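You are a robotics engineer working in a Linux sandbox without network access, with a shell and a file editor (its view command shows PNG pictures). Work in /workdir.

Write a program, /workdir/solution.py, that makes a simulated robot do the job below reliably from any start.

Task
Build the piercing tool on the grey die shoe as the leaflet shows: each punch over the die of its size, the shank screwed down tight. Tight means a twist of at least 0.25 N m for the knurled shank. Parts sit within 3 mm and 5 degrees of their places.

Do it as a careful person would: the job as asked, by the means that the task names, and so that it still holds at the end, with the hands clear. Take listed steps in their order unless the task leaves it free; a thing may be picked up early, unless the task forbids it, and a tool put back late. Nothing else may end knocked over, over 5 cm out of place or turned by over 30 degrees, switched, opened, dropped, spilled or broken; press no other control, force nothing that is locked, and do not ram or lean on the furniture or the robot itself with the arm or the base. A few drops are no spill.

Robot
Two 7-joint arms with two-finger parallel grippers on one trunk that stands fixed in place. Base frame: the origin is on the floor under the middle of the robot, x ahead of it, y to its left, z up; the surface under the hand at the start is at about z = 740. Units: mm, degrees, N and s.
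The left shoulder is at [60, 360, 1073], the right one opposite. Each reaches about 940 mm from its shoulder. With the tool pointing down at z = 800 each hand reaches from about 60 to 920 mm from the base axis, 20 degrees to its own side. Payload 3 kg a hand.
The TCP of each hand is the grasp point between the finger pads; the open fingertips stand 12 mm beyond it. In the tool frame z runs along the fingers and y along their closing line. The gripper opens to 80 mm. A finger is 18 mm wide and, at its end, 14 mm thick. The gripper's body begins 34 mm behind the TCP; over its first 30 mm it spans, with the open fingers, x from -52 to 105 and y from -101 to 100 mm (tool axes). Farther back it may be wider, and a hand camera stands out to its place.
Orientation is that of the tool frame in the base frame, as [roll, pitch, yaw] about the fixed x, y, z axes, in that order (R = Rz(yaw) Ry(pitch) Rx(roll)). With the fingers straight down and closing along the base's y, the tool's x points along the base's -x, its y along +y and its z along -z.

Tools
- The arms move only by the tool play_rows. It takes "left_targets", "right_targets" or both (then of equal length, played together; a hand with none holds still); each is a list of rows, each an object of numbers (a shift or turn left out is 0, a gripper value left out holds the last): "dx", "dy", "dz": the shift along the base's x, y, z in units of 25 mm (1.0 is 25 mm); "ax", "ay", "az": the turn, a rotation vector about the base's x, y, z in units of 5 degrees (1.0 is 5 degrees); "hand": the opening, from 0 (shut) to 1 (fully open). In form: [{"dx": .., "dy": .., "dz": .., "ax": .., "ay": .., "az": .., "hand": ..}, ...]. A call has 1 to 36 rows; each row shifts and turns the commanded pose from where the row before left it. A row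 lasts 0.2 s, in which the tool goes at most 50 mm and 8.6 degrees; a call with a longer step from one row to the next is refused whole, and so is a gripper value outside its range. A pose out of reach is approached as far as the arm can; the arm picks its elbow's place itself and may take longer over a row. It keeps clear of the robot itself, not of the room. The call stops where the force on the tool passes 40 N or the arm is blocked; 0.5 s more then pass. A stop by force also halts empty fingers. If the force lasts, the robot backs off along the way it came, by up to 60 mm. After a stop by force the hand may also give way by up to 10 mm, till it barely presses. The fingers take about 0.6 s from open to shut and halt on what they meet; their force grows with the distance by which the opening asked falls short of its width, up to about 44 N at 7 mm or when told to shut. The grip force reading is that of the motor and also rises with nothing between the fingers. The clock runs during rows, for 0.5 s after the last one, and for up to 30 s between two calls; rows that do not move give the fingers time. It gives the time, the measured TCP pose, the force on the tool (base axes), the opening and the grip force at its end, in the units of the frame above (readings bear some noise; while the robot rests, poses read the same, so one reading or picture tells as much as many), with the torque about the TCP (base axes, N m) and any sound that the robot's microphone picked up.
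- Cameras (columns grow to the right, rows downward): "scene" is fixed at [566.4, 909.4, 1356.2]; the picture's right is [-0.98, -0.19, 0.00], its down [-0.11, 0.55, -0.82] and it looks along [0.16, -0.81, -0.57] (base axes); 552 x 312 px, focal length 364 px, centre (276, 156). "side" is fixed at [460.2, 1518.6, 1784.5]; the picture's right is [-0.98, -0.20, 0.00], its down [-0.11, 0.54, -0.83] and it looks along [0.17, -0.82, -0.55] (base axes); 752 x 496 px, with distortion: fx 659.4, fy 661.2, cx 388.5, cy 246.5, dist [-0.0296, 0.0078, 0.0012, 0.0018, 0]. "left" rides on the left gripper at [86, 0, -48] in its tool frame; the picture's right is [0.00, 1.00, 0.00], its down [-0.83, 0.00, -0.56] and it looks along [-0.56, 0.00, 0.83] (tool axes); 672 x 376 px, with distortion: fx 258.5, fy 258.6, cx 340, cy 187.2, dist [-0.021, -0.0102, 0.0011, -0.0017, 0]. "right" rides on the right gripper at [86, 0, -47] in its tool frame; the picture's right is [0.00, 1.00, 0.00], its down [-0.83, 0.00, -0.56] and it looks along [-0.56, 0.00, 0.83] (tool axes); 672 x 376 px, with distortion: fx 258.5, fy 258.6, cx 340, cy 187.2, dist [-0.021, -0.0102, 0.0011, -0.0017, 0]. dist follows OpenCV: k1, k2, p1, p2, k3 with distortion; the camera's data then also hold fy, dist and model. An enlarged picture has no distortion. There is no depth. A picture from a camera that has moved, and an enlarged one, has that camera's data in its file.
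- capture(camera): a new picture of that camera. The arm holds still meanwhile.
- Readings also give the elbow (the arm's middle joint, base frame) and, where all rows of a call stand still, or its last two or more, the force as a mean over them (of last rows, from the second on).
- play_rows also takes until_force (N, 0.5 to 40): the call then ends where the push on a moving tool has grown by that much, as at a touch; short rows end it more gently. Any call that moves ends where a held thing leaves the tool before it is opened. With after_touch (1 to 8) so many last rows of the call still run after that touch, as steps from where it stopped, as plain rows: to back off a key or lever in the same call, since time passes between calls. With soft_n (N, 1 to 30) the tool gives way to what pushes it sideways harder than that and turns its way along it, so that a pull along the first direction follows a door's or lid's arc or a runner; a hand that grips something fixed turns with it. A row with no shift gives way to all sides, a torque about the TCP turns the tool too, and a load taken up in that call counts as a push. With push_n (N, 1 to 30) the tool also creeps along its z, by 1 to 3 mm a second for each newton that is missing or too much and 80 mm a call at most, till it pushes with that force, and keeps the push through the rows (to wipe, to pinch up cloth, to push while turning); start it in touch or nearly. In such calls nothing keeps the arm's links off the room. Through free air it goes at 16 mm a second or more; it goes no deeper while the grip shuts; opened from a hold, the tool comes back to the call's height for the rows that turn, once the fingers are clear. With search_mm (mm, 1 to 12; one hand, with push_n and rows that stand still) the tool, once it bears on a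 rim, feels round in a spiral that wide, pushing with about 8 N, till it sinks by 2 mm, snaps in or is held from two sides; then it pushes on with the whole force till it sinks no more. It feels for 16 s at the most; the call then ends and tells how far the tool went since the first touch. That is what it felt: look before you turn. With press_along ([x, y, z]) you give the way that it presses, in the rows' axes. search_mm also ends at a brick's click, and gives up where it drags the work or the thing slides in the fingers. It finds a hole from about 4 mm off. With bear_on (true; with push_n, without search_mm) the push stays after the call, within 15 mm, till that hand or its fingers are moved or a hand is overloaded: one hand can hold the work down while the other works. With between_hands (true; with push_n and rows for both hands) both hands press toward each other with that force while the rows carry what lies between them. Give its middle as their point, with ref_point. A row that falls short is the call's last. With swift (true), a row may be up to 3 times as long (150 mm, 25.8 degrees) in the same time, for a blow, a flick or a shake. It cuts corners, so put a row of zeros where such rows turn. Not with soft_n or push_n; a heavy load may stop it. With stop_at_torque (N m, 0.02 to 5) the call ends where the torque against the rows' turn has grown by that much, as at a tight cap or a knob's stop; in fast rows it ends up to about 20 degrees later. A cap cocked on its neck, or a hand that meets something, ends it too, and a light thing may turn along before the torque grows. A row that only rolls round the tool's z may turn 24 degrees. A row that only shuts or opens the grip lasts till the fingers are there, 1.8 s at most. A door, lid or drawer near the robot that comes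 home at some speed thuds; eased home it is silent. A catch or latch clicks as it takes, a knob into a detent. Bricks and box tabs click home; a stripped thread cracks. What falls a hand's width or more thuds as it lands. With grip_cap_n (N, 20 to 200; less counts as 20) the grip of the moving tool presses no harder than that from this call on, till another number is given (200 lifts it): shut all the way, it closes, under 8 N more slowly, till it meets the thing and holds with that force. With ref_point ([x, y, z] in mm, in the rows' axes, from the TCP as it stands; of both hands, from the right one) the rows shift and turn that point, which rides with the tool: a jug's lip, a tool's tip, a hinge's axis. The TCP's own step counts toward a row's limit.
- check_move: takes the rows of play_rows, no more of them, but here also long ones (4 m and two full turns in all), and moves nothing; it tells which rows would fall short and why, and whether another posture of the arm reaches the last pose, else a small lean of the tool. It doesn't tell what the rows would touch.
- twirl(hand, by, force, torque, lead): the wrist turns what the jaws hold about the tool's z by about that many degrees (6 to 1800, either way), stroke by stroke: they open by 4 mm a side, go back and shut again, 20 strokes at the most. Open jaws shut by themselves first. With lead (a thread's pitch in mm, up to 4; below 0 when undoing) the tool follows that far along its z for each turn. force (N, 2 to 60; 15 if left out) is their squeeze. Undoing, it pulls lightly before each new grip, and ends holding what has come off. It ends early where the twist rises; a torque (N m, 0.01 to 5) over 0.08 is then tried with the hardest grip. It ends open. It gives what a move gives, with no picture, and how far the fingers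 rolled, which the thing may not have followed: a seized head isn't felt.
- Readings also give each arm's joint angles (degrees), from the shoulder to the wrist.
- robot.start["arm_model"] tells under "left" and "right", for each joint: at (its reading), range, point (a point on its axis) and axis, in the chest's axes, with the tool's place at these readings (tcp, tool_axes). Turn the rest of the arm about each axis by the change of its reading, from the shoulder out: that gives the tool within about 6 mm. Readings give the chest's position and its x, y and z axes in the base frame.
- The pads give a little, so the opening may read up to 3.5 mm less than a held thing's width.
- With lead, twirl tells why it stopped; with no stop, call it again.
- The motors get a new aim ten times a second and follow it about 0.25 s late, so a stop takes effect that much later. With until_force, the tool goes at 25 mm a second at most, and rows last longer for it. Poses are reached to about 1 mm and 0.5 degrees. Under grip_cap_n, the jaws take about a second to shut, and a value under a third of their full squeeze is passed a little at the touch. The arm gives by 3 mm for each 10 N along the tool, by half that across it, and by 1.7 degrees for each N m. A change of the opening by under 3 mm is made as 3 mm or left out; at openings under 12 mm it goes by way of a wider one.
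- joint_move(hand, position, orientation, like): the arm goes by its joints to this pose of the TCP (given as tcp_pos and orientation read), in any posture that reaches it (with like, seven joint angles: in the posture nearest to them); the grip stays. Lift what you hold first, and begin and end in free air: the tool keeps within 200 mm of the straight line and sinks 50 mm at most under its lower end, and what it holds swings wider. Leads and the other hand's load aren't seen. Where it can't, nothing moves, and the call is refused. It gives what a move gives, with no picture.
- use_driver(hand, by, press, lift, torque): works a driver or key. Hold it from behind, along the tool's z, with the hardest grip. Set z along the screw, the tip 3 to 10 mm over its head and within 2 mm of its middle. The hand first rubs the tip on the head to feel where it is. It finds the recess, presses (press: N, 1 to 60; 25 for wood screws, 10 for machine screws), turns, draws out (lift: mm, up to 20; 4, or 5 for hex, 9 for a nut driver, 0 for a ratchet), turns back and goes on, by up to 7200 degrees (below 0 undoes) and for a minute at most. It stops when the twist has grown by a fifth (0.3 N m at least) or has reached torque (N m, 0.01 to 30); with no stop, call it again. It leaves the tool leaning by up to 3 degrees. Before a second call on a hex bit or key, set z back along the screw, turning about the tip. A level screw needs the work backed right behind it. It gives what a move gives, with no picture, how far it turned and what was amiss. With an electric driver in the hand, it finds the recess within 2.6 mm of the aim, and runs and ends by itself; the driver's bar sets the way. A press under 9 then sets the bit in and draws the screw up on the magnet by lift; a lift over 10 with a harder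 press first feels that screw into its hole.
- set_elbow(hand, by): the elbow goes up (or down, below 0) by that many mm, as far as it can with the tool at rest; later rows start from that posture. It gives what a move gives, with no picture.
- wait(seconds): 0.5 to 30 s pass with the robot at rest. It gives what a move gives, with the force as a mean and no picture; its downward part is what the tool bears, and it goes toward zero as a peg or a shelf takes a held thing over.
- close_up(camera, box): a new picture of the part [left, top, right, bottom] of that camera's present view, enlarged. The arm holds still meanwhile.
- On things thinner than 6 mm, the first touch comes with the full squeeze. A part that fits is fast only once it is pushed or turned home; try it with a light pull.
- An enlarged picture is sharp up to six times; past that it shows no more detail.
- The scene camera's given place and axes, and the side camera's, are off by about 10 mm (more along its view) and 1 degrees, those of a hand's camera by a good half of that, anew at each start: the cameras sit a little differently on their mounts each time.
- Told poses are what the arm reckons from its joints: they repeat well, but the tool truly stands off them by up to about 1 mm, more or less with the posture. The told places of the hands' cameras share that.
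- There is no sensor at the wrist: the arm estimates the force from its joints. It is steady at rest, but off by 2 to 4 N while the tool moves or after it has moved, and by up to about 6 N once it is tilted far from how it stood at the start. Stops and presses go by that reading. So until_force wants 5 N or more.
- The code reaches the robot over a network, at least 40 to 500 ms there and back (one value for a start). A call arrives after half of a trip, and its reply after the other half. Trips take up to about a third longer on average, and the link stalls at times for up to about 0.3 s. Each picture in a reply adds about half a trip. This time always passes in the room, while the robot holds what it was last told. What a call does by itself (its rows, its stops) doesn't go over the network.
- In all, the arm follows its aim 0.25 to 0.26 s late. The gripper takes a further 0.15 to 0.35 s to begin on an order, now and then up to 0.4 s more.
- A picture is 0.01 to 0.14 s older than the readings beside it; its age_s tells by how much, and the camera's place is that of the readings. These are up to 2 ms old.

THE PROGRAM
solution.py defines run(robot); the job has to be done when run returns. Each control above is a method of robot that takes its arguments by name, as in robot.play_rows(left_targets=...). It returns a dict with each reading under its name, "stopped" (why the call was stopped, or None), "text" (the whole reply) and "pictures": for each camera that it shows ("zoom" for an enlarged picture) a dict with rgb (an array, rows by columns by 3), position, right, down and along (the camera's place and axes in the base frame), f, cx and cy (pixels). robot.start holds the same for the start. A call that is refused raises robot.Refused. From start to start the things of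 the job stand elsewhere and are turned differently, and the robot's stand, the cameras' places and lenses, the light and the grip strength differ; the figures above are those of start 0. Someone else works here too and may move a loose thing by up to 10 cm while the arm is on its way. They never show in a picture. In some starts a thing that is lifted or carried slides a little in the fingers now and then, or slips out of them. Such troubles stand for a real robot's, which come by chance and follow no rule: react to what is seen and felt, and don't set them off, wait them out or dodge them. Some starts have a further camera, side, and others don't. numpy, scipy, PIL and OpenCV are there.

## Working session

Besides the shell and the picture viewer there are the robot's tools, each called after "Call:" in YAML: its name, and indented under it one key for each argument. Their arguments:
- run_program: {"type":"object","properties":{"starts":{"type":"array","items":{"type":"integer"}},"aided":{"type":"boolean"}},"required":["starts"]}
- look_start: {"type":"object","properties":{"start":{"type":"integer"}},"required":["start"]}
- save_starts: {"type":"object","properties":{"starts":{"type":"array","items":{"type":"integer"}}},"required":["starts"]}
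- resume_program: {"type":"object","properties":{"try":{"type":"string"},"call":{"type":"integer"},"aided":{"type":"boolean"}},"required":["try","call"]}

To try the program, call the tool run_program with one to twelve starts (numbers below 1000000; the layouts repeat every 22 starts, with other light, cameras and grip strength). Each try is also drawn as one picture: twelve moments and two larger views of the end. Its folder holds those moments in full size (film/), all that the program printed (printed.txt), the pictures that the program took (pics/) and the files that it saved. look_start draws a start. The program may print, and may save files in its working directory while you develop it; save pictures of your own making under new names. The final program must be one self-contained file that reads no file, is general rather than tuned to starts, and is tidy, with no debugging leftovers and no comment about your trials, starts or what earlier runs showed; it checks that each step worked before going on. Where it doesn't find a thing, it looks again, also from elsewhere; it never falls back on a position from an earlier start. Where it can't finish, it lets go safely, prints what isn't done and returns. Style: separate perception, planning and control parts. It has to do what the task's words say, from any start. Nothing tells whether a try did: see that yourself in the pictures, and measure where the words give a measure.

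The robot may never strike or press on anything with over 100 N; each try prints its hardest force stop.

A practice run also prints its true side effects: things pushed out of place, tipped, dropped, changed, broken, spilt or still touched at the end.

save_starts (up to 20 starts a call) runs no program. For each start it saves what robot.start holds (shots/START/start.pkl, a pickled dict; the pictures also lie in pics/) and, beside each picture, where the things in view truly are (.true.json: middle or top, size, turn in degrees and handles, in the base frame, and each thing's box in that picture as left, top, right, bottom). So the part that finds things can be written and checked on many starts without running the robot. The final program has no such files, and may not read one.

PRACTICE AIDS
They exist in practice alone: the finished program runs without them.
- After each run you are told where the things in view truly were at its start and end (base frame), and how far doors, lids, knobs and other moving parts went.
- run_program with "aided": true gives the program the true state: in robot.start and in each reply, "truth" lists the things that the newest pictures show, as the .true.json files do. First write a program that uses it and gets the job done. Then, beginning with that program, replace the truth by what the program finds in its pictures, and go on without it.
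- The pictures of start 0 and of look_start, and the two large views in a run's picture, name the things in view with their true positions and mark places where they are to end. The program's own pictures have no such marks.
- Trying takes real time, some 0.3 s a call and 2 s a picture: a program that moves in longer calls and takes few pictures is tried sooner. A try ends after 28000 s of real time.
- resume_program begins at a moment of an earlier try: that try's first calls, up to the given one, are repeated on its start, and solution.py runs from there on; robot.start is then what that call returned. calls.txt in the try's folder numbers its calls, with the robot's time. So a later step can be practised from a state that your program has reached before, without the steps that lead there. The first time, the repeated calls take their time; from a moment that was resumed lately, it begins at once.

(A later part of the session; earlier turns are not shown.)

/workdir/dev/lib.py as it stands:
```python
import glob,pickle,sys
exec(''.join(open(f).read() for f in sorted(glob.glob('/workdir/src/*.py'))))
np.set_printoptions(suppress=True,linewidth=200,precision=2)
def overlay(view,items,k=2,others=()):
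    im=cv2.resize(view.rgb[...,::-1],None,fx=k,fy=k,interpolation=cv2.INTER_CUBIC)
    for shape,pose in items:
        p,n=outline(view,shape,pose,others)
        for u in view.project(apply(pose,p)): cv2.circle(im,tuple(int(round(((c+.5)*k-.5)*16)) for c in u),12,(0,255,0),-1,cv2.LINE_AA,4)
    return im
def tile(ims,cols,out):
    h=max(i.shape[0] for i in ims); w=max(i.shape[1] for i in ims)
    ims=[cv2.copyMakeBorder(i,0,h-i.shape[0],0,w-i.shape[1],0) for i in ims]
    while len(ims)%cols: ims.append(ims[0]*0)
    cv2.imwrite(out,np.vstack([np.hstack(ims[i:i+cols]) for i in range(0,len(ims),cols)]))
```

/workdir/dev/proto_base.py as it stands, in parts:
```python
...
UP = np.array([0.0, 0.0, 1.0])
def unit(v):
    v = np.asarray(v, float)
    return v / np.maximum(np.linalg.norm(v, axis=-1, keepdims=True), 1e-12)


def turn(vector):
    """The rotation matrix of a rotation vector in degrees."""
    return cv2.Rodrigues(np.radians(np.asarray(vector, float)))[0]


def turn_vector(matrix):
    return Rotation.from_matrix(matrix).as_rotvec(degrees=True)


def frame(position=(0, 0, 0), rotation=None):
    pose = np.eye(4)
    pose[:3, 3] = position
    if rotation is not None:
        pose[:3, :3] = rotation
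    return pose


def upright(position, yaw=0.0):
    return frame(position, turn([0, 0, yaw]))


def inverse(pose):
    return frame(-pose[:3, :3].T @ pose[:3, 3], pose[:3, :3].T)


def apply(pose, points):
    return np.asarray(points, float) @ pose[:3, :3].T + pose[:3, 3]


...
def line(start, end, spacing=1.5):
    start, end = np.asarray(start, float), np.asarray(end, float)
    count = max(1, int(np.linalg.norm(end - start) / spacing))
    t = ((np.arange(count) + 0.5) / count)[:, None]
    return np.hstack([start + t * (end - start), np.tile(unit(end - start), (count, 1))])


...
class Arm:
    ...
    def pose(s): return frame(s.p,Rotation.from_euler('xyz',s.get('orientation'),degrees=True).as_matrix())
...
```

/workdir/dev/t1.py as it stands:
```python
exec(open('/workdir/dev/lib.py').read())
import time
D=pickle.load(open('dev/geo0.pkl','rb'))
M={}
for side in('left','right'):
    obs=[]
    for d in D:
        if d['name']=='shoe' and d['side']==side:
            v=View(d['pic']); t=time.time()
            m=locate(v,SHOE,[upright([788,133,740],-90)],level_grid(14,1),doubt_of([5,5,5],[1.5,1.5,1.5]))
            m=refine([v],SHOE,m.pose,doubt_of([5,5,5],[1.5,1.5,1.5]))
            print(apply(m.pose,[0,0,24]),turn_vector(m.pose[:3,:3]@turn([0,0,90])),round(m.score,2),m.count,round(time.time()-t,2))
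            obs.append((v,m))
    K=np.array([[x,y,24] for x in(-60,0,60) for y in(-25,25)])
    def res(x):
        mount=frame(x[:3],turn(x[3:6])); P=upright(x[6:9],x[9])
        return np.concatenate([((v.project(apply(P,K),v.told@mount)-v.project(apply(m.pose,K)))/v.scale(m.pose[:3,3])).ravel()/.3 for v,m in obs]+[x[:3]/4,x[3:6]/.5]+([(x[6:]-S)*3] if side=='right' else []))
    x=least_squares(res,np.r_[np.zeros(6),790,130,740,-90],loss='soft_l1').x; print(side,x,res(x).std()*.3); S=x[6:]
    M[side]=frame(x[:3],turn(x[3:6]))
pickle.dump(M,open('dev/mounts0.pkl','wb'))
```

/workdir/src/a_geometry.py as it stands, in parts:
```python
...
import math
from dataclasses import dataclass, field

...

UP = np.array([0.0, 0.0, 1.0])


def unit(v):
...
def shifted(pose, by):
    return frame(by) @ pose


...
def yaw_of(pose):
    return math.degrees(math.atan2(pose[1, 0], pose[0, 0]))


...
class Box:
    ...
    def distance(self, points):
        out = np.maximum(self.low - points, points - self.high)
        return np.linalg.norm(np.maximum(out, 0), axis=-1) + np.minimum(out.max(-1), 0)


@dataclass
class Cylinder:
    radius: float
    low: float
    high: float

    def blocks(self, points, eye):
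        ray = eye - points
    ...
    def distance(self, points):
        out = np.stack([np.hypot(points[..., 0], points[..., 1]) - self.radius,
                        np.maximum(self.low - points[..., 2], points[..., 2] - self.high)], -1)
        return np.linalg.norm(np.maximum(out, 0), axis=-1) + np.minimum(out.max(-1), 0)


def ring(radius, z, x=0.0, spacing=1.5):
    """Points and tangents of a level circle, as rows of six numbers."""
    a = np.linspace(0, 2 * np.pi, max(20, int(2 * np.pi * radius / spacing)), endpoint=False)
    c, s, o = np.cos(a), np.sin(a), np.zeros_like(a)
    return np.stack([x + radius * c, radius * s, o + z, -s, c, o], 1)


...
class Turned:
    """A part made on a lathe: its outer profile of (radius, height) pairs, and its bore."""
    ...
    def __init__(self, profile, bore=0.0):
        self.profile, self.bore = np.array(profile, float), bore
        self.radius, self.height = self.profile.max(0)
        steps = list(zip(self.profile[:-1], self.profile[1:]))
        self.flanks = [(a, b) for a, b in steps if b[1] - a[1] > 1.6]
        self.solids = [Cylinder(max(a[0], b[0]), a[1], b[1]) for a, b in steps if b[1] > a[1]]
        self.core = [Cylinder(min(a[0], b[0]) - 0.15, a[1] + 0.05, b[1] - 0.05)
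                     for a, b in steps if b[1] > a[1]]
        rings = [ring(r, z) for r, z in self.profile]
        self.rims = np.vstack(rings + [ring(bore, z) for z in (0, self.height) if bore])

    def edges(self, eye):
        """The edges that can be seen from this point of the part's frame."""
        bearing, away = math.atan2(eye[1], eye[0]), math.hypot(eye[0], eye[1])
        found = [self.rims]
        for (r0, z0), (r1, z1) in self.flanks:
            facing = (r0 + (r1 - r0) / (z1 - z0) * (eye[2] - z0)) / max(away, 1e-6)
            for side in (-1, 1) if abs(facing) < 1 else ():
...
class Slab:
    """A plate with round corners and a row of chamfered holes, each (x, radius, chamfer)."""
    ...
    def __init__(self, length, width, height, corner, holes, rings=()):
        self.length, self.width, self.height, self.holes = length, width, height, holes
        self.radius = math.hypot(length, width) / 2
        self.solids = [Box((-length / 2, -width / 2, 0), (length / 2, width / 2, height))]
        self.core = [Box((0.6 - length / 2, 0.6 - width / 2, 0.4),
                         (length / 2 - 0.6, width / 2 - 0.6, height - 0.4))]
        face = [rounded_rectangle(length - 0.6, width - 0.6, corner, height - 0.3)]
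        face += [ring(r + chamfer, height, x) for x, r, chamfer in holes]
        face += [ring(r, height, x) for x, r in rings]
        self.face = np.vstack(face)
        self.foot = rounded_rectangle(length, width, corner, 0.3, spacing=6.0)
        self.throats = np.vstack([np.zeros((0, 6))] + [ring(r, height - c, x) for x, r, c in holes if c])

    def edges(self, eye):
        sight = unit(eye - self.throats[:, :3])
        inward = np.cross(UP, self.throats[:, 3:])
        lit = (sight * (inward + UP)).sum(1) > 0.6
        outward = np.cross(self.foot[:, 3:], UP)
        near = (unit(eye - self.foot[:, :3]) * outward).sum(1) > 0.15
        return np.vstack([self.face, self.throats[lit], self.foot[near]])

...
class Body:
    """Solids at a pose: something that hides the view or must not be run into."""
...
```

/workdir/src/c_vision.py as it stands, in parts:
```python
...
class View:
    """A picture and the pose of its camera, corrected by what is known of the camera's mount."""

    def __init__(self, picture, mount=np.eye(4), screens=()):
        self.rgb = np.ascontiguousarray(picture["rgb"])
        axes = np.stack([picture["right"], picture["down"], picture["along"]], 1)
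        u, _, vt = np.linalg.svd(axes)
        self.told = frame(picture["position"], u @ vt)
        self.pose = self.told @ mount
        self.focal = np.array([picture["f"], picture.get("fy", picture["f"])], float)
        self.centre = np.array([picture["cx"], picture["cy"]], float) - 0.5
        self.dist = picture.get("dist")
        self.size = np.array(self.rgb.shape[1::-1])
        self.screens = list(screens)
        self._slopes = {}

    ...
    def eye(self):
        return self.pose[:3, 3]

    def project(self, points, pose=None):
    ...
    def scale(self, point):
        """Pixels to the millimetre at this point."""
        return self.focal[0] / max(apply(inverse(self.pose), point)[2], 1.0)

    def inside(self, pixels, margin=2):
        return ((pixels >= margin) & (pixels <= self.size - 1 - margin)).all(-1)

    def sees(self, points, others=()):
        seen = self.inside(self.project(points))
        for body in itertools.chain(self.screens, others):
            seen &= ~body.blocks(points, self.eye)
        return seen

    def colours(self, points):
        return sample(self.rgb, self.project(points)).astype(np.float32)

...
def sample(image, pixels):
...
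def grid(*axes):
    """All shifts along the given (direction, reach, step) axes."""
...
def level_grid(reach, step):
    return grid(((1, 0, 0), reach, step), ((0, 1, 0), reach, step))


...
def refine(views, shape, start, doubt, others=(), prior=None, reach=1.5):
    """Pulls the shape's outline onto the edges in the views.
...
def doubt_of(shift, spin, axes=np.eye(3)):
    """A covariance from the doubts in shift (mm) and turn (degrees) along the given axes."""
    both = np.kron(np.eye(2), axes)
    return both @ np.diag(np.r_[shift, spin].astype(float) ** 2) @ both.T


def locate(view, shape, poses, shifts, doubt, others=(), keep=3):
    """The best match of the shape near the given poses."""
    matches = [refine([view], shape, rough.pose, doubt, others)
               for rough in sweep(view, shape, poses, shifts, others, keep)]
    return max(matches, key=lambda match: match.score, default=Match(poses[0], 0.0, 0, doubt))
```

```bash
cd /workdir
sed -i 's/\[0,0,24\]/[0,0,26]/; s/\[x,y,24\]/[x,y,26]/' dev/t1.py && python3 dev/t1.py | tail -12 && cat >> dev/lib.py <<'E'
import json
def load(path):
    d=json.load(open(path[:-4]+'.json')); d['rgb']=cv2.imread(path)[...,::-1]; return d
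E
cat > dev/t3.py <<'E'
exec(open('/workdir/dev/lib.py').read())
M=pickle.load(open('dev/mounts0.pkl','rb')); D=pickle.load(open('dev/geo0.pkl','rb'))
cam=frame([86,0,-48],np.stack([[0,1,0],unit([-.83,0,-.56]),unit([-.56,0,.83])],1))
def rect(v,P,k,xs,ys,step=10):
    im=np.ascontiguousarray(sample(v.rgb,v.project(P))[...,::-1])
    for i,x in enumerate(xs):
        if abs(x/step-round(x/step))<1e-6: cv2.line(im,(i,0),(i,999),(0,200,0),1); cv2.putText(im,str(int(round(x))),(i+1,10),0,.35,(0,255,255))
    for i,y in enumerate(ys):
        if abs(y/step-round(y/step))<1e-6: cv2.line(im,(0,i),(1999,i),(0,200,0),1); cv2.putText(im,str(int(round(y))),(1,i-1),0,.35,(0,255,255))
    return im
v=View(load('runs/012_start0/pics/254_left.png'),M['left']); tool=v.told@inverse(cam)
ys=np.arange(-70,70,.2); zs=np.arange(-45,20,.2)
a=rect(v,apply(tool,np.stack(np.broadcast_arrays(9.,ys[None],zs[:,None]),-1)),5,ys,zs)
v=View(load('runs/012_start0/pics/365_right.png'),M['right'])
ys=np.arange(-260,-10,1/3); xs=np.arange(780,860,1/3)
b=rect(v,np.stack(np.broadcast_arrays(xs[:,None],ys[None],764.),-1),3,ys,xs,20)
cv2.imwrite('v/a.png',np.vstack([np.pad(a,((0,0),(0,b.shape[1]-a.shape[1]),(0,0))),b]))
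print([(d['name'],d['side']) for d in D])
E
python3 dev/t3.py
```

```text
[790.41 130.79 761.67] [-0.4  -0.38  0.31] 0.65 367 0.05
[790.96 130.54 762.14] [-0.55 -1.89  0.36] 0.69 417 0.06
[791.55 129.64 762.14] [-0.85 -0.99  0.29] 0.68 449 0.05
[792.7  129.61 763.01] [-0.86  0.1  -0.02] 0.67 467 0.05
[790.52 130.69 761.38] [-0.48 -0.56  0.31] 0.66 367 0.05
[788.61 130.74 762.1 ] [ 0.73 -0.6   0.41] 0.6 455 0.05
left [  1.81   2.    -2.34  -0.28  -0.61  -0.   789.78 129.76 739.68 -90.03] 0.20281531837262332
[793.22 131.16 754.88] [-0.94 -0.35  0.25] 0.64 409 0.07
[795.67 133.24 757.89] [-0.95 -0.37 -0.18] 0.6 398 0.07
[792.09 134.01 753.45] [0.08 0.14 0.49] 0.7 332 0.06
[794.24 128.87 754.15] [-0.65 -0.63  0.36] 0.65 441 0.07
right [ -0.19   4.39 -10.85  -0.     0.04   0.72 789.43 129.48 739.05 -90.08] 0.2252684652173594
[('shoe', 'left'), ('shoe', 'left'), ('shoe', 'left'), ('shoe', 'left'), ('shoe', 'left'), ('shoe', 'left'), ('shoe', 'left'), ('shoe', 'left'), ('shoe', 'left'), ('shoe', 'left'), ('shoe', 'left'), ('shoe', 'left'), ('shoe', 'left'), ('top', 'left'), ('top', 'left'), ('top', 'left'), ('strip', 'left'), ('strip', 'left'), ('strip', 'left'), ('spring', 'left'), ('spring', 'left'), ('spring', 'left'), ('bs', 'left'), ('bs', 'left'), ('bs', 'left'), ('bl', 'left'), ('bl', 'left'), ('bl', 'left'), ('pillar', 'right'), ('pillar', 'right'), ('pillar', 'right'), ('pillar', 'right'), ('punch', 'right'), ('punch', 'right'), ('punch', 'right'), ('punch', 'right'), ('shank', 'right'), ('shank', 'right'), ('shank', 'right'), ('shank', 'right'), ('shoe', 'right'), ('shoe', 'right'), ('shoe', 'right'), ('shoe', 'right')]
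```

View /workdir/v/a.png

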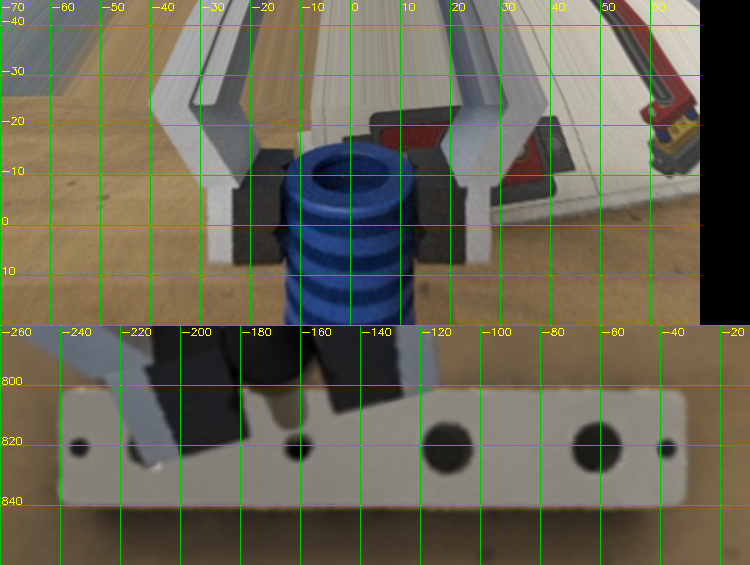

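```bash
cd /workdir && ls src dev
```

```text
dev:
ba0.py
ba1.py
base.py
col.py
col2.py
d_left.npy
d_right.npy
geo0.pkl
lib.py
mounts0.pkl
proto_base.py
sheet.py
t1.py
t2.py
t3.py
topview.py

src:
a_geometry.py
b_parts.py
c_vision.py
```

```bash
cd /workdir && cat > dev/t4.py <<'E'
exec(open('/workdir/dev/lib.py').read())
M=pickle.load(open('dev/mounts0.pkl','rb'))
s=pickle.load(open('shots/0/start.pkl','rb'))
C={}
for side in('left','right'):
    T=frame(s[side+'_tcp_pos'],Rotation.from_euler('xyz',s[side+'_orientation'],degrees=True).as_matrix())
    C[side]=inverse(T)@View(s['pictures'][side]).told; print(C[side][:3])
ims=[]
for f,side,shape,foot in [('012_start0/pics/254_left','left',SPRING,28.2),('012_start0/pics/286_left','left',SPRING,27.2),('010_start0/pics/026_left','left',LARGE_BUTTON,20),('010_start0/pics/080_left','left',SMALL_BUTTON,20),('012_start0/pics/312_left','left',TOP_PLATE,16.2),('012_start0/pics/222_left','left',STRIPPER,18)]:
    v=View(load('runs/'+f+'.png'),M[side]); tool=v.told@inverse(C[side])
    P=upright(tool[:3,3]-[0,0,foot],-90)
    if shape is STRIPPER: P=P@frame([13,0,0])
    m=locate(v,shape,[P],grid((tool[:3,0],4,.5),(UP,4,.5)),doubt_of([3,1,3],[.5,.5,.5],tool[:3,:3]))
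    print(f,(m.pose[:3,3]-P[:3,3])@tool[:3,:3],round(m.score,2),np.sqrt(np.diag(m.spread)))
    ims.append(overlay(v,[(shape,P)],2)[330:,430:930])
tile(ims,3,'v/a.png')
E
python3 dev/t4.py
```

```text
[[  0.    -0.83  -0.56  85.2 ]
 [  1.     0.    -0.    -0.45]
 [  0.    -0.56   0.83 -46.9 ]]
[[  0.    -0.83  -0.56  86.6 ]
 [  1.     0.    -0.     0.2 ]
 [  0.    -0.56   0.83 -48.2 ]]
012_start0/pics/254_left [-2.77 -0.65 -0.43] 0.53 [0.4  0.1  0.24 0.31 0.34 0.5 ]
012_start0/pics/286_left [-2.54 -0.65 -0.32] 0.55 [0.39 0.09 0.23 0.31 0.34 0.5 ]
010_start0/pics/026_left [ 0.44 -0.64 -1.58] 0.54 [0.57 0.12 0.41 0.44 0.42 0.5 ]
010_start0/pics/080_left [ 0.94 -0.62 -1.41] 0.54 [0.7  0.12 0.5  0.45 0.46 0.5 ]
012_start0/pics/312_left [-0.82 -0.55 -1.74] 0.56 [0.07 0.1  0.09 0.11 0.31 0.09]
012_start0/pics/222_left [-1.37 -0.61 -1.61] 0.54 [0.09 0.2  0.14 0.16 0.39 0.12]
```

```bash
cd /workdir && cat > dev/t5.py <<'E'
exec(open('/workdir/dev/lib.py').read())
M=pickle.load(open('dev/mounts0.pkl','rb')); D=pickle.load(open('dev/geo0.pkl','rb'))
for d in D[::6]:
    s=d['last']; side=d['side']
    T=frame(s[side+'_tcp_pos'],Rotation.from_euler('xyz',s[side+'_orientation'],degrees=True).as_matrix())
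    print(side,(inverse(T)@View(d['pic']).told)[:3,3])
for f,p,o in [('254_left',[790.4,79.1,869.9],[180,.1,179.9]),('286_left',[790.3,180.4,868.8],[-179.8,.1,-179.8]),('312_left',[790.2,130.2,857.4],[179.9,-.2,90]),('344_right',[790,115,895.9],[-179.7,-38.3,32.9])]:
    T=frame(p,Rotation.from_euler('xyz',o,degrees=True).as_matrix()); v=View(load(f'runs/012_start0/pics/{f}.png')); print(f,(inverse(T)@v.told)[:3,3])
for f in['026_left','080_left','129_left','243_left']:
    v=View(load(f'runs/010_start0/pics/{f}.png'),M['left'])
    m=locate(v,SHOE,[upright([790,130,740],-90)],level_grid(3,1),doubt_of([3,3,3],[.5,.5,.5])); print(f,apply(m.pose,[0,0,26]),turn_vector(m.pose[:3,:3]@turn([0,0,90])),round(m.score,2))
E
python3 dev/t5.py; cat runs/012_start0/pics/254_left.json; grep hover runs/010_start0/printed.txt | head -3 | cut -c1-80
```

```text
left [ 85.4   -0.55 -46.9 ]
left [ 85.51  -0.33 -46.85]
left [ 85.53  -0.36 -46.5 ]
left [ 85.41  -0.29 -46.66]
left [ 85.67  -0.66 -46.66]
right [ 86.92   0.16 -48.48]
right [ 86.72   0.12 -48.05]
right [ 85.79   1.01 -47.58]
254_left [ 85.52  -0.55 -46.25]
286_left [ 85.42  -0.27 -46.85]
312_left [ 85.26  -0.52 -46.2 ]
344_right [ 87.03  -0.15 -47.86]
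026_left [790.16 129.69 766.12] [ 0.04 -0.15 -0.09] 0.44
080_left [790.75 129.4  766.01] [0.15 0.76 0.05] 0.44
129_left [789.48 129.96 764.92] [-0.12 -0.13 -0.02] 0.53
243_left [789.8  129.87 765.52] [-0.13 -0.1  -0.34] 0.47
{"position": [704.8, 78.7, 916.0], "right": [-0.0002, 1.0, -0.0025], "down": [0.8256, 0.0015, 0.5642], "along": [0.5642, -0.0019, -0.8256], "f": 258.5, "cx": 340.0, "cy": 187.2, "fy": 258.6, "dist": [-0.021, -0.0102, 0.0011, -0.0017, 0], "model": "radial", "age_s": 0.023} hover t 26.0 [788.9 115.5 789. ] [179.9, 0.0, -179.8] F [-0.6, -0.3, -1.4] M [-
 hover t 85.5 [789.1 144.7 789.1] [-180.0, 0.0, 179.9] F [-0.4, 0.1, -0.2] M [0.
 hover t 149.3 [790.3 180.1 850.4] [-179.6, -32.2, -14.4] F [0.3, 1.5, -1.1] M [
```

```bash
cd /workdir && cat > dev/t6.py <<'E'
exec(open('/workdir/dev/lib.py').read())
M=pickle.load(open('dev/mounts0.pkl','rb')); D=pickle.load(open('dev/geo0.pkl','rb'))
T={'top':(TOP_PLATE,[729.5,269.4,740],-88.8),'strip':(STRIPPER,[630.5,409,740],-69.6),'spring':(SPRING,[838.2,308,740],0),'bs':(SMALL_BUTTON,[711.8,110.4,740],0),'bl':(LARGE_BUTTON,[722.7,-19.4,740],0),'pillar':(PILLAR,[820,-110,744],0),'punch':(LARGE_PUNCH,[820,-210,744],0),'shank':(SHANK,[700,-180,746],0)}
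ims=[]
for k,(sh,p,y) in T.items():
    V=[View(d['pic'],M[d['side']]) for d in D if d['name']==k]
    P=upright(p,y); m=refine(V,sh,P,doubt_of([3,3,3],[.3,.3,1])); m=refine(V,sh,m.pose,doubt_of([3,3,3],[.3,.3,1]))
    print(k,m.pose[:3,3]-p,round(m.score,2),[ (locate(v,sh,[P],level_grid(3,.5),doubt_of([3,3,.1],[.1,.1,1])).pose[:3,3]-p)[:2] for v in V])
    if k in('bl','spring','punch','shank','pillar','bs'):
        v=V[0]; u=v.project(apply(P,[0,0,sh.height/2])); r=max(sh.height*.55,sh.radius*1.5)*v.scale(P[:3,3]); k_=200/r
        im=overlay(v,[(sh,m.pose)],k_); c=(u*k_).astype(int); im=np.pad(im,((200,200),(200,200),(0,0)))[c[1]:c[1]+400,c[0]:c[0]+400]; ims.append(im)
tile(ims,3,'v/a.png')
E
python3 dev/t6.py
```

```text
top [0.14 0.02 0.19] 0.58 [array([ 0.1 , -0.07]), array([0.05, 0.03]), array([ 0.45, -0.01])]
strip [0.03 0.06 0.02] 0.54 [array([0.08, 0.11]), array([-0.07, -0.1 ]), array([0.37, 0.09])]
spring [ 0.2   0.   -0.25] 0.42 [array([-0.04,  0.18]), array([-0.04, -0.07]), array([-0.44,  0.4 ])]
bs [0.22 0.06 0.11] 0.34 [array([0.53, 0.05]), array([ 0.25, -0.13]), array([0.38, 0.11])]
bl [ 0.69 -0.26 -0.39] 0.34 [array([ 0.36, -0.4 ]), array([ 0.37, -0.14]), array([0.14, 0.09])]
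pillar [ 0.15 -0.36 -0.13] 0.42 [array([ 0.23, -0.58]), array([-0.53, -0.42]), array([ 0.38, -0.49]), array([ 0.05, -0.26])]
punch [-0.15 -0.48 -0.68] 0.39 [array([-0.74, -0.58]), array([-1.58, -1.01]), array([-0.29, -0.02]), array([-1.05, -0.01])]
shank [-0.17 -0.27 -1.52] 0.29 [array([-0.7 , -0.53]), array([-1.16, -0.68]), array([-0.07, -0.29]), array([-4.72, -0.01])]
```

View /workdir/v/a.png

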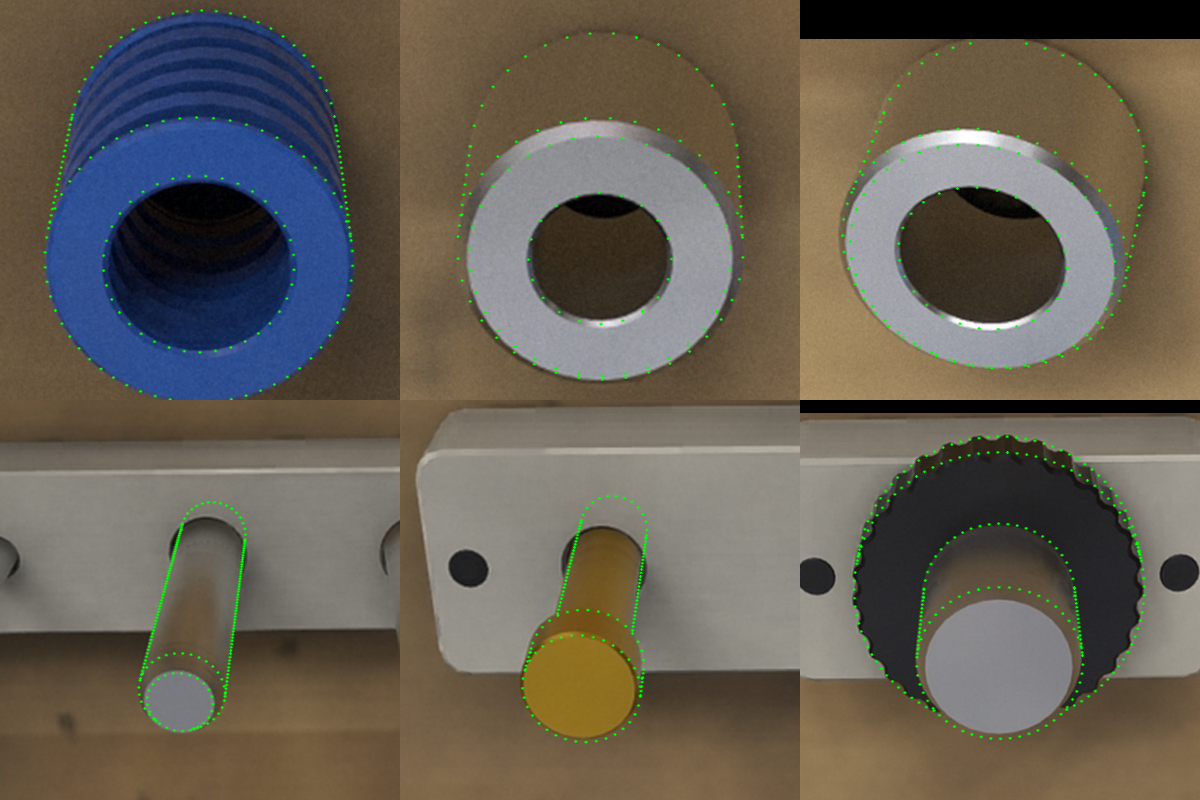

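```bash
cd /workdir
cat > src/b_parts.py <<'E'
# ----------------------------------------------------------------------------------------------
# The parts, the leaflet's steps and what is known of the bench
# ----------------------------------------------------------------------------------------------

@dataclass
class Tint:
    """A colour as the logarithms of red/green, blue/green and green, less those of the wood."""
    mean: tuple
    tolerance: tuple

    def likeness(self, tones):
        return np.exp(-0.5 * (((tones - self.mean) / self.tolerance) ** 4).sum(-1))


STEEL = Tint((-0.19, 0.36, 0.2), (0.16, 0.18, 0.7))
DARK_GREY = Tint((-0.23, 0.42, -0.35), (0.16, 0.2, 0.4))
LIGHT_GREY = Tint((-0.16, 0.27, 0.25), (0.12, 0.13, 0.35))
BLACK = Tint((-0.19, 0.37, -1.1), (0.2, 0.22, 0.6))
YELLOW = Tint((-0.01, -0.45, 0.1), (0.16, 0.25, 0.7))
GOLD = Tint((0.1, -0.7, -0.1), (0.25, 0.5, 0.9))
RED = Tint((0.8, 0.25, -0.88), (0.4, 0.3, 0.7))
BLUE = Tint((-0.55, 0.9, -0.35), (0.42, 0.35, 0.7))


@dataclass(eq=False)
class Kind:
    name: str
    shape: object
    tint: Tint              # of the shape's upper face
    width: float = 0.0      # between the jaws
    grip: float = 0.0       # height of the TCP over the part's foot
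    stand: float = 0.0      # height of its foot over the table, where it is kept
    force: float = 12.0     # the hardest push that it needs


SHOE = Kind("die shoe", Slab(150, 76, 26, 8, [(-50, 8.25, 0.9), (-15, 9.25, 0.9), (15, 11.25, 0.9),
                                              (50, 8.25, 0.9)]), DARK_GREY)
RACK = Kind("rack", Slab(210, 40, 24, 4, [], rings=[(-98, 3.2), (98, 3.2)]), LIGHT_GREY)
SMALL_BUTTON = Kind("small die button", Turned([(8, 0), (9, 1), (9, 15), (8.3, 16)], bore=4.5),
                    STEEL, width=18, grip=20, force=30)
LARGE_BUTTON = Kind("large die button", Turned([(10, 0), (11, 1), (11, 15), (10.3, 16)], bore=6.5),
                    STEEL, width=22, grip=20, force=30)
PILLAR = Kind("guide pillar", Turned([(6, 0), (8, 4), (8, 88), (6, 92)]), STEEL, width=16, grip=80, stand=4)
STRIPPER = Kind("stripper plate", Slab(136, 44, 14, 7, [(-50, 8.6, 1), (-15, 4.6, 1), (15, 6.6, 1), (50, 8.6, 1)]),
                YELLOW, width=44, grip=16)
SPRING = Kind("die spring", Turned([(14.5, 0), (14.5, 32)], bore=9), BLUE, width=29, grip=28)
TOP_PLATE = Kind("top plate", Slab(136, 52, 16, 7, [(-50, 8.3, 1), (-15, 4.3, 0.8), (0, 5.3, 0.8), (15, 6.3, 0.8),
                                                    (50, 8.3, 1)], rings=[(-50, 11.5), (50, 11.5)]),
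                 RED, width=52, grip=16)
SMALL_PUNCH = Kind("small punch", Turned([(4, 0), (4, 57), (6.5, 57), (6.5, 65.4), (5.9, 66)]),
                   BLACK, width=13, grip=64, stand=4)
LARGE_PUNCH = Kind("large punch", Turned([(6, 0), (6, 57), (8.5, 57), (8.5, 65.4), (7.9, 66)]),
                   GOLD, width=17, grip=64, stand=4)
SHANK = Kind("shank", Turned([(5, 0), (5, 16), (24, 16), (24, 25), (12.5, 25), (12.5, 50.8), (11.3, 52)]),
             STEEL, width=25, grip=44, stand=6)

SHOE_LUGS = Box((-97, -17, 0), (97, 17, 17))
SHANK_HOLDER = Cylinder(38, -6, 16)
RACK_SLOTS = (-75, -25, 25, 75)
THREAD_PITCH, THREAD_TRAVEL, TIGHT = 1.5, 6.0, 0.25


@dataclass(eq=False)
class Step:
    """Where a part goes: along the shoe, and the height of its foot over the shoe's foot."""
    kind: Kind
    along: float
    entry: float            # where it meets its hole or its pillars
    rest: float             # where it ends
    guide: Kind = None      # the plate whose hole it goes into
    pressed: bool = False   # whether it goes the last of the way under the shut fingertips


LEAFLET = [
    Step(LARGE_BUTTON, 15, entry=26, rest=10, guide=SHOE, pressed=True),
    Step(SMALL_BUTTON, -15, entry=26, rest=10, guide=SHOE, pressed=True),
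    Step(PILLAR, -50, entry=26, rest=6, guide=SHOE),
    Step(PILLAR, 50, entry=26, rest=6, guide=SHOE),
    Step(STRIPPER, 0, entry=98, rest=26),
    Step(SPRING, 50, entry=98, rest=40),
    Step(SPRING, -50, entry=98, rest=40),
    Step(TOP_PLATE, 0, entry=98, rest=72),
    Step(LARGE_PUNCH, 15, entry=88, rest=31, guide=TOP_PLATE, pressed=True),
    Step(SMALL_PUNCH, -15, entry=88, rest=31, guide=TOP_PLATE, pressed=True),
    Step(SHANK, 0, entry=88, rest=87, guide=TOP_PLATE),
]


@dataclass(eq=False)
class Thing:
    kind: Kind
    pose: np.ndarray = None     # None while nobody knows where it is
    fitted: bool = False

    @property
    def body(self):
        return Body(self.kind.shape.solids, self.pose)

    @property
    def middle(self):
        return apply(self.pose, [0, 0, self.kind.shape.height / 2])


class Bench:
    """Where everything was last seen."""

    def __init__(self):
        self.shoe, self.rack = Thing(SHOE), Thing(RACK)
        self.parts = [Thing(step.kind) for step in LEAFLET]
        self.holder = None

    @property
    def level(self):
        return TABLE_HEIGHT if self.shoe.pose is None else self.shoe.pose[2, 3]

    def known(self, but=None):
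        things = [self.shoe, self.rack] + self.parts
        return [thing for thing in things if thing.pose is not None and thing is not but]

    def missing(self):
        return [thing for thing in [self.rack] + self.parts if thing.pose is None]

    def screens(self, but=None):
        """What may hide a thing from a camera."""
        return [Body(thing.kind.shape.core, thing.pose) for thing in self.known(but)]

    def obstacles(self, but=None):
        """What a hand has to keep clear of."""
        bodies = [thing.body for thing in self.known(but)]
        if self.shoe.pose is not None:
            bodies.append(Body([SHOE_LUGS], self.shoe.pose))
        if self.holder is not None:
            bodies.append(Body([SHANK_HOLDER], self.holder))
        return bodies

    def skyline(self):
        """The height over which nothing stands."""
        tops = [thing.middle[2] + thing.kind.shape.height / 2 for thing in self.known()]
        return max(tops + [self.level + 100])

    def seat(self, step, height=None):
        return self.shoe.pose @ frame([step.along, 0, step.rest if height is None else height])


E
python3 - <<'E'
s=open('/workdir/src/a_geometry.py').read()
s=s.replace('''UP = np.array([0.0, 0.0, 1.0])
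''','''UP = np.array([0.0, 0.0, 1.0])
TABLE_HEIGHT = 740.0
''')
s=s.replace('''        self.rims = np.vstack(rings + [ring(bore, z) for z in (0, self.height) if bore])
''','''        self.rims = np.vstack(rings + [ring(bore, z) for z in (0, self.height) if bore])
        self.hull = np.vstack(rings)[:, :3]

    def on_face(self, x, y, inset=0.0):
        """Which of these points of the upper face's plane lie on the face."""
        radius = np.hypot(x, y)
        return (radius < self.profile[-1, 0] - inset) & (radius >= (self.bore + inset if self.bore else 0))
''')
s=s.replace('''ring(r, height - c, x) for x, r, c in holes if c])
''','''ring(r, height - c, x) for x, r, c in holes if c])
        self.hull = np.vstack([self.foot[:, :3], self.foot[:, :3] + UP * height])

    def on_face(self, x, y, inset=0.0):
        on = (np.abs(x) < self.length / 2 - inset) & (np.abs(y) < self.width / 2 - inset)
        for middle, radius, chamfer in self.holes:
            on &= np.hypot(x - middle, y) > radius + chamfer + inset
        return on
''')
s=s.replace('''        return np.linalg.norm(np.maximum(out, 0), axis=-1) + np.minimum(out.max(-1), 0)


@dataclass
class Cylinder:''','''        return np.linalg.norm(np.maximum(out, 0), axis=-1) + np.minimum(out.max(-1), 0)

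    def skin(self, spacing):
        axes = [np.linspace(a, b, math.ceil((b - a) / spacing) + 1) for a, b in zip(self.low, self.high)]
        points = np.stack(np.meshgrid(*axes), -1).reshape(-1, 3)
        return points[self.distance(points) > -1e-6]


@dataclass
class Cylinder:''')
s=s.replace("from dataclasses import dataclass, field","from dataclasses import dataclass")
open('/workdir/src/a_geometry.py','w').write(s)
E
cat > src/d_finding.py <<'E'
# ----------------------------------------------------------------------------------------------
# Perception: finding the things on the bench
# ----------------------------------------------------------------------------------------------

WORK_AREA = ((480, 1020), (-520, 640))
CELL = 1.5
SURE = 0.33


def tones(rgb):
    logs = np.log(np.asarray(rgb, np.float32) + 6)
    return np.stack([logs[..., 0] - logs[..., 1], logs[..., 2] - logs[..., 1], logs[..., 1]], -1)


def wood_tone(view):
    """The tone of the table, which stands in for a white balance."""
    found = tones(cv2.blur(view.rgb, (5, 5))).reshape(-1, 3)
    woody = (found[:, 0] > 0.03) & (found[:, 0] < 0.45) & (found[:, 1] < -0.18) & (found[:, 1] > -0.6)
    return np.median(found[woody] if woody.sum() > 1000 else found, axis=0)


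def spot(view, kind, foot_height, count=4):
    """Rough poses at which the view shows a face of the kind's colour and outline, best first."""
    shape = kind.shape
    xs, ys = (np.arange(low, high, CELL) for low, high in WORK_AREA)
    cells = np.stack(np.broadcast_arrays(xs[:, None], ys[None], foot_height + shape.height), -1)
    alike = kind.tint.likeness(tones(view.colours(cells)) - view.wood) * view.inside(view.project(cells))
    half = math.ceil((shape.radius + 6) / CELL)
    x, y = np.mgrid[-half:half + 1, -half:half + 1] * CELL
    yaws = [0] if shape.round else np.arange(0, 180, 5)
    scores = []
    for yaw in yaws:
        c, s = math.cos(math.radians(yaw)), math.sin(math.radians(yaw))
        face = shape.on_face(c * x + s * y, c * y - s * x)
        around = shape.on_face(c * x + s * y, c * y - s * x, inset=-6) & ~face
        kernel = face / face.sum() - 0.7 * around / around.sum()
        scores.append(cv2.filter2D(alike.astype(np.float32), -1, kernel.astype(np.float32)))
    best, best_yaw, found = np.max(scores, 0), np.argmax(scores, 0), []
    while len(found) < count and best.max() > 0.15:
        i, j = np.unravel_index(best.argmax(), best.shape)
        found.append(upright([xs[i], ys[j], foot_height], yaws[best_yaw[i, j]]))
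        best[np.hypot(xs[:, None] - xs[i], ys[None] - ys[j]) < shape.radius + 6] = 0
    return found


def face_likeness(view, kind, pose, others=()):
    """How much of the face that is in sight has the kind's colour."""
    shape = kind.shape
    x, y = np.mgrid[-1:1:41j, -1:1:41j] * shape.radius
    on = shape.on_face(x, y, inset=0.8)
    points = apply(pose, np.stack([x[on], y[on], np.full(on.sum(), shape.height)], 1))
    points = points[view.sees(points, others)]
    if len(points) < 0.2 * on.sum():
        return 0.0
    return float(kind.tint.likeness(tones(view.colours(points)) - view.wood).mean())


def spun(pose, angle):
    return pose @ upright([0, 0, 0], angle)


def recognise(view, kind, rough, reach, others=(), lift=0.6):
    """Fits the kind, standing upright, within the reach of a rough pose and lift of its height.

    A plate is tried both ways round. The score also counts the colour of the face.
    """
    shape = kind.shape
    doubt = doubt_of([reach, reach, lift], [0.15 + lift / 6] * 2 + [3])
    spins = [0] if shape.round else np.linspace(-1, 1, 2 * math.ceil(reach / 4) + 1) * min(reach / 2, 6)
    ray = unit(view.eye - rough[:3, 3])
    poses = [shifted(spun(rough, spin), ray * depth) for spin in spins
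             for depth in ([0] if lift < 3 else [-1.5 * lift, 0, 1.5 * lift])]
    match = locate(view, shape, poses, level_grid(reach, 1.0), doubt, others)
    ways = [match.pose] if shape.round else [match.pose, spun(match.pose, 180)]
    match = max((refine([view], shape, pose, doubt, others) for pose in ways), key=lambda m: m.score)
    match.score *= min(1.0, face_likeness(view, kind, match.pose, others) / 0.5)
    return match


def grounded(view, pose, point, height):
    """The pose, stood upright and slid along the sight line till its point is at that height."""
    seen = apply(pose, point)
    seen = view.eye + (seen - view.eye) * (height - view.eye[2]) / (seen[2] - view.eye[2])
    return upright(seen, yaw_of(pose)) @ frame(-np.asarray(point, float))


@dataclass
class Sighting:
    side: str
    told: np.ndarray        # the camera's pose as the arm tells it
    seen: np.ndarray        # the shoe's pose in the camera's frame
    weight: np.ndarray      # whitens an error of that pose


def sighting_of(side, view, match):
    spread = match.spread + doubt_of([0.35] * 3, [0.12] * 3)
    return Sighting(side, view.told, inverse(view.pose) @ match.pose, np.linalg.cholesky(np.linalg.inv(spread)).T)


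def calibrate(sightings):
    """The shoe's pose and the true mounts of the hand cameras that best explain the sightings."""
    middle = [0, 0, SHOE.shape.height / 2]

    def unpack(x):
        mounts = {side: frame(x[i:i + 3], turn(x[i + 3:i + 6])) for side, i in (("left", 4), ("right", 10))}
        return upright(x[:3], x[3]), mounts

    def errors(x):
        shoe, mounts = unpack(x)
        found = [[(x[2] - TABLE_HEIGHT) / 1.0], x[4:] / np.tile([4, 4, 7, 0.6, 0.6, 0.6], 2)]
        for sighting in sightings:
            seen = sighting.told @ mounts[sighting.side] @ sighting.seen
            spin = turn_vector(seen[:3, :3] @ shoe[:3, :3].T)
            found.append(sighting.weight @ np.r_[apply(seen, middle) - apply(shoe, middle), spin])
        return np.concatenate(found)

    first = sightings[0].told @ sightings[0].seen
    start = np.r_[first[:2, 3], TABLE_HEIGHT, yaw_of(first), np.zeros(12)]
    return unpack(least_squares(errors, start, loss="soft_l1", f_scale=2.0).x)


class Eye:
    """The camera on one hand."""

    def __init__(self, robot, arm):
        self.robot, self.arm, self.side = robot, arm, arm.side
        self.lens = View(robot.start["pictures"][self.side])
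        self.on_tool = inverse(arm.pose) @ self.lens.told
        self.mount = np.eye(4)
        self.wood = wood_tone(self.lens)

    def view_of(self, picture):
        return View(picture, self.mount, [Body(hand_solids(self.arm.width), self.arm.pose)], self.wood)

    def wide(self):
        return self.view_of(self.robot.capture(camera=self.side)["pictures"][self.side])

    def close(self, shape, pose, margin):
        """A picture of the shape at this pose and of the margin round it, at up to 4 px a mm."""
        camera = self.arm.pose @ self.on_tool @ self.mount
        pixels = self.lens.project(apply(pose, shape.hull), camera)
        scale = self.lens.focal[0] / max(apply(inverse(camera), pose[:3, 3])[2], 30)
        extent = np.ptp(pixels, axis=0) + 2 * margin * scale
        size = self.lens.size * min(1.0, max(*(extent / self.lens.size), scale / 4, 1 / 6))
        corner = np.clip((pixels.min(0) + pixels.max(0) - size) / 2, 0, self.lens.size - size)
        box = [float(np.floor(edge)) for edge in (*corner, *(corner + size))]
        return self.view_of(self.robot.close_up(camera=self.side, box=box)["pictures"]["zoom"])

    def viewpoint(self, point, rotation, distance):
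        """The tool's pose at which the camera looks at the point from that distance."""
        return frame(point - rotation @ apply(self.on_tool, [0, 0, distance]), rotation)


def look_for(eye, bench, thing, view):
    """The pose of a thing that the view shows standing on the table, or None."""
    kind, others = thing.kind, bench.screens(but=thing)
    height = bench.level + kind.stand
    for rough in spot(view, kind, height):
        if any(other.body.distance(apply(rough, [0, 0, kind.shape.height - 2])) < 3 for other in bench.known(but=thing)):
            continue
        close = eye.close(kind.shape, rough, 25)
        match = recognise(close, kind, rough, 14, others)
        if match.score > SURE:
            return grounded(close, match.pose, [0, 0, kind.shape.height], height + kind.shape.height)
    return None


def look_in_rack(eye, bench, view):
    """Notes which of the missing pillars and punches stands in each slot of the rack."""
    for along in RACK_SLOTS:
        slot = bench.rack.pose @ frame([along, 0, PILLAR.stand])
        wanted = {thing.kind: thing for thing in bench.missing() if thing.kind.stand == PILLAR.stand}
        taken = any(np.linalg.norm(thing.pose[:3, 3] - slot[:3, 3]) < 10 for thing in bench.known())
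        if taken or not wanted or not view.sees(apply(slot, PILLAR.shape.hull)).all():
            continue
        close = eye.close(PILLAR.shape, slot, 10)
        matches = {kind: recognise(close, kind, slot, 3, bench.screens()) for kind in wanted}
        kind = max(matches, key=lambda kind: matches[kind].score)
        if matches[kind].score > SURE:
            top = kind.shape.height
            wanted[kind].pose = grounded(close, matches[kind].pose, [0, 0, top], slot[2, 3] + top)


def look_round(eye, bench):
    """Notes every missing thing that can be made out from where the camera stands."""
    view = eye.wide()
    for thing in sorted(bench.missing(), key=lambda thing: -thing.kind.shape.radius):
        if thing.kind.stand != PILLAR.stand:
            thing.pose = look_for(eye, bench, thing, view)
        if thing.kind is SHANK and bench.holder is None:
            bench.holder = thing.pose
    if bench.rack.pose is not None:
        look_in_rack(eye, bench, view)


E
python3 - <<'E'
s=open('/workdir/src/c_vision.py').read()
s=s.replace("def __init__(self, picture, mount=np.eye(4), screens=()):","def __init__(self, picture, mount=np.eye(4), screens=(), wood=None):")
s=s.replace("        self.screens = list(screens)\n","        self.screens, self.wood = list(screens), wood\n")
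open('/workdir/src/c_vision.py','w').write(s)
E
```

```text
(no output)
```

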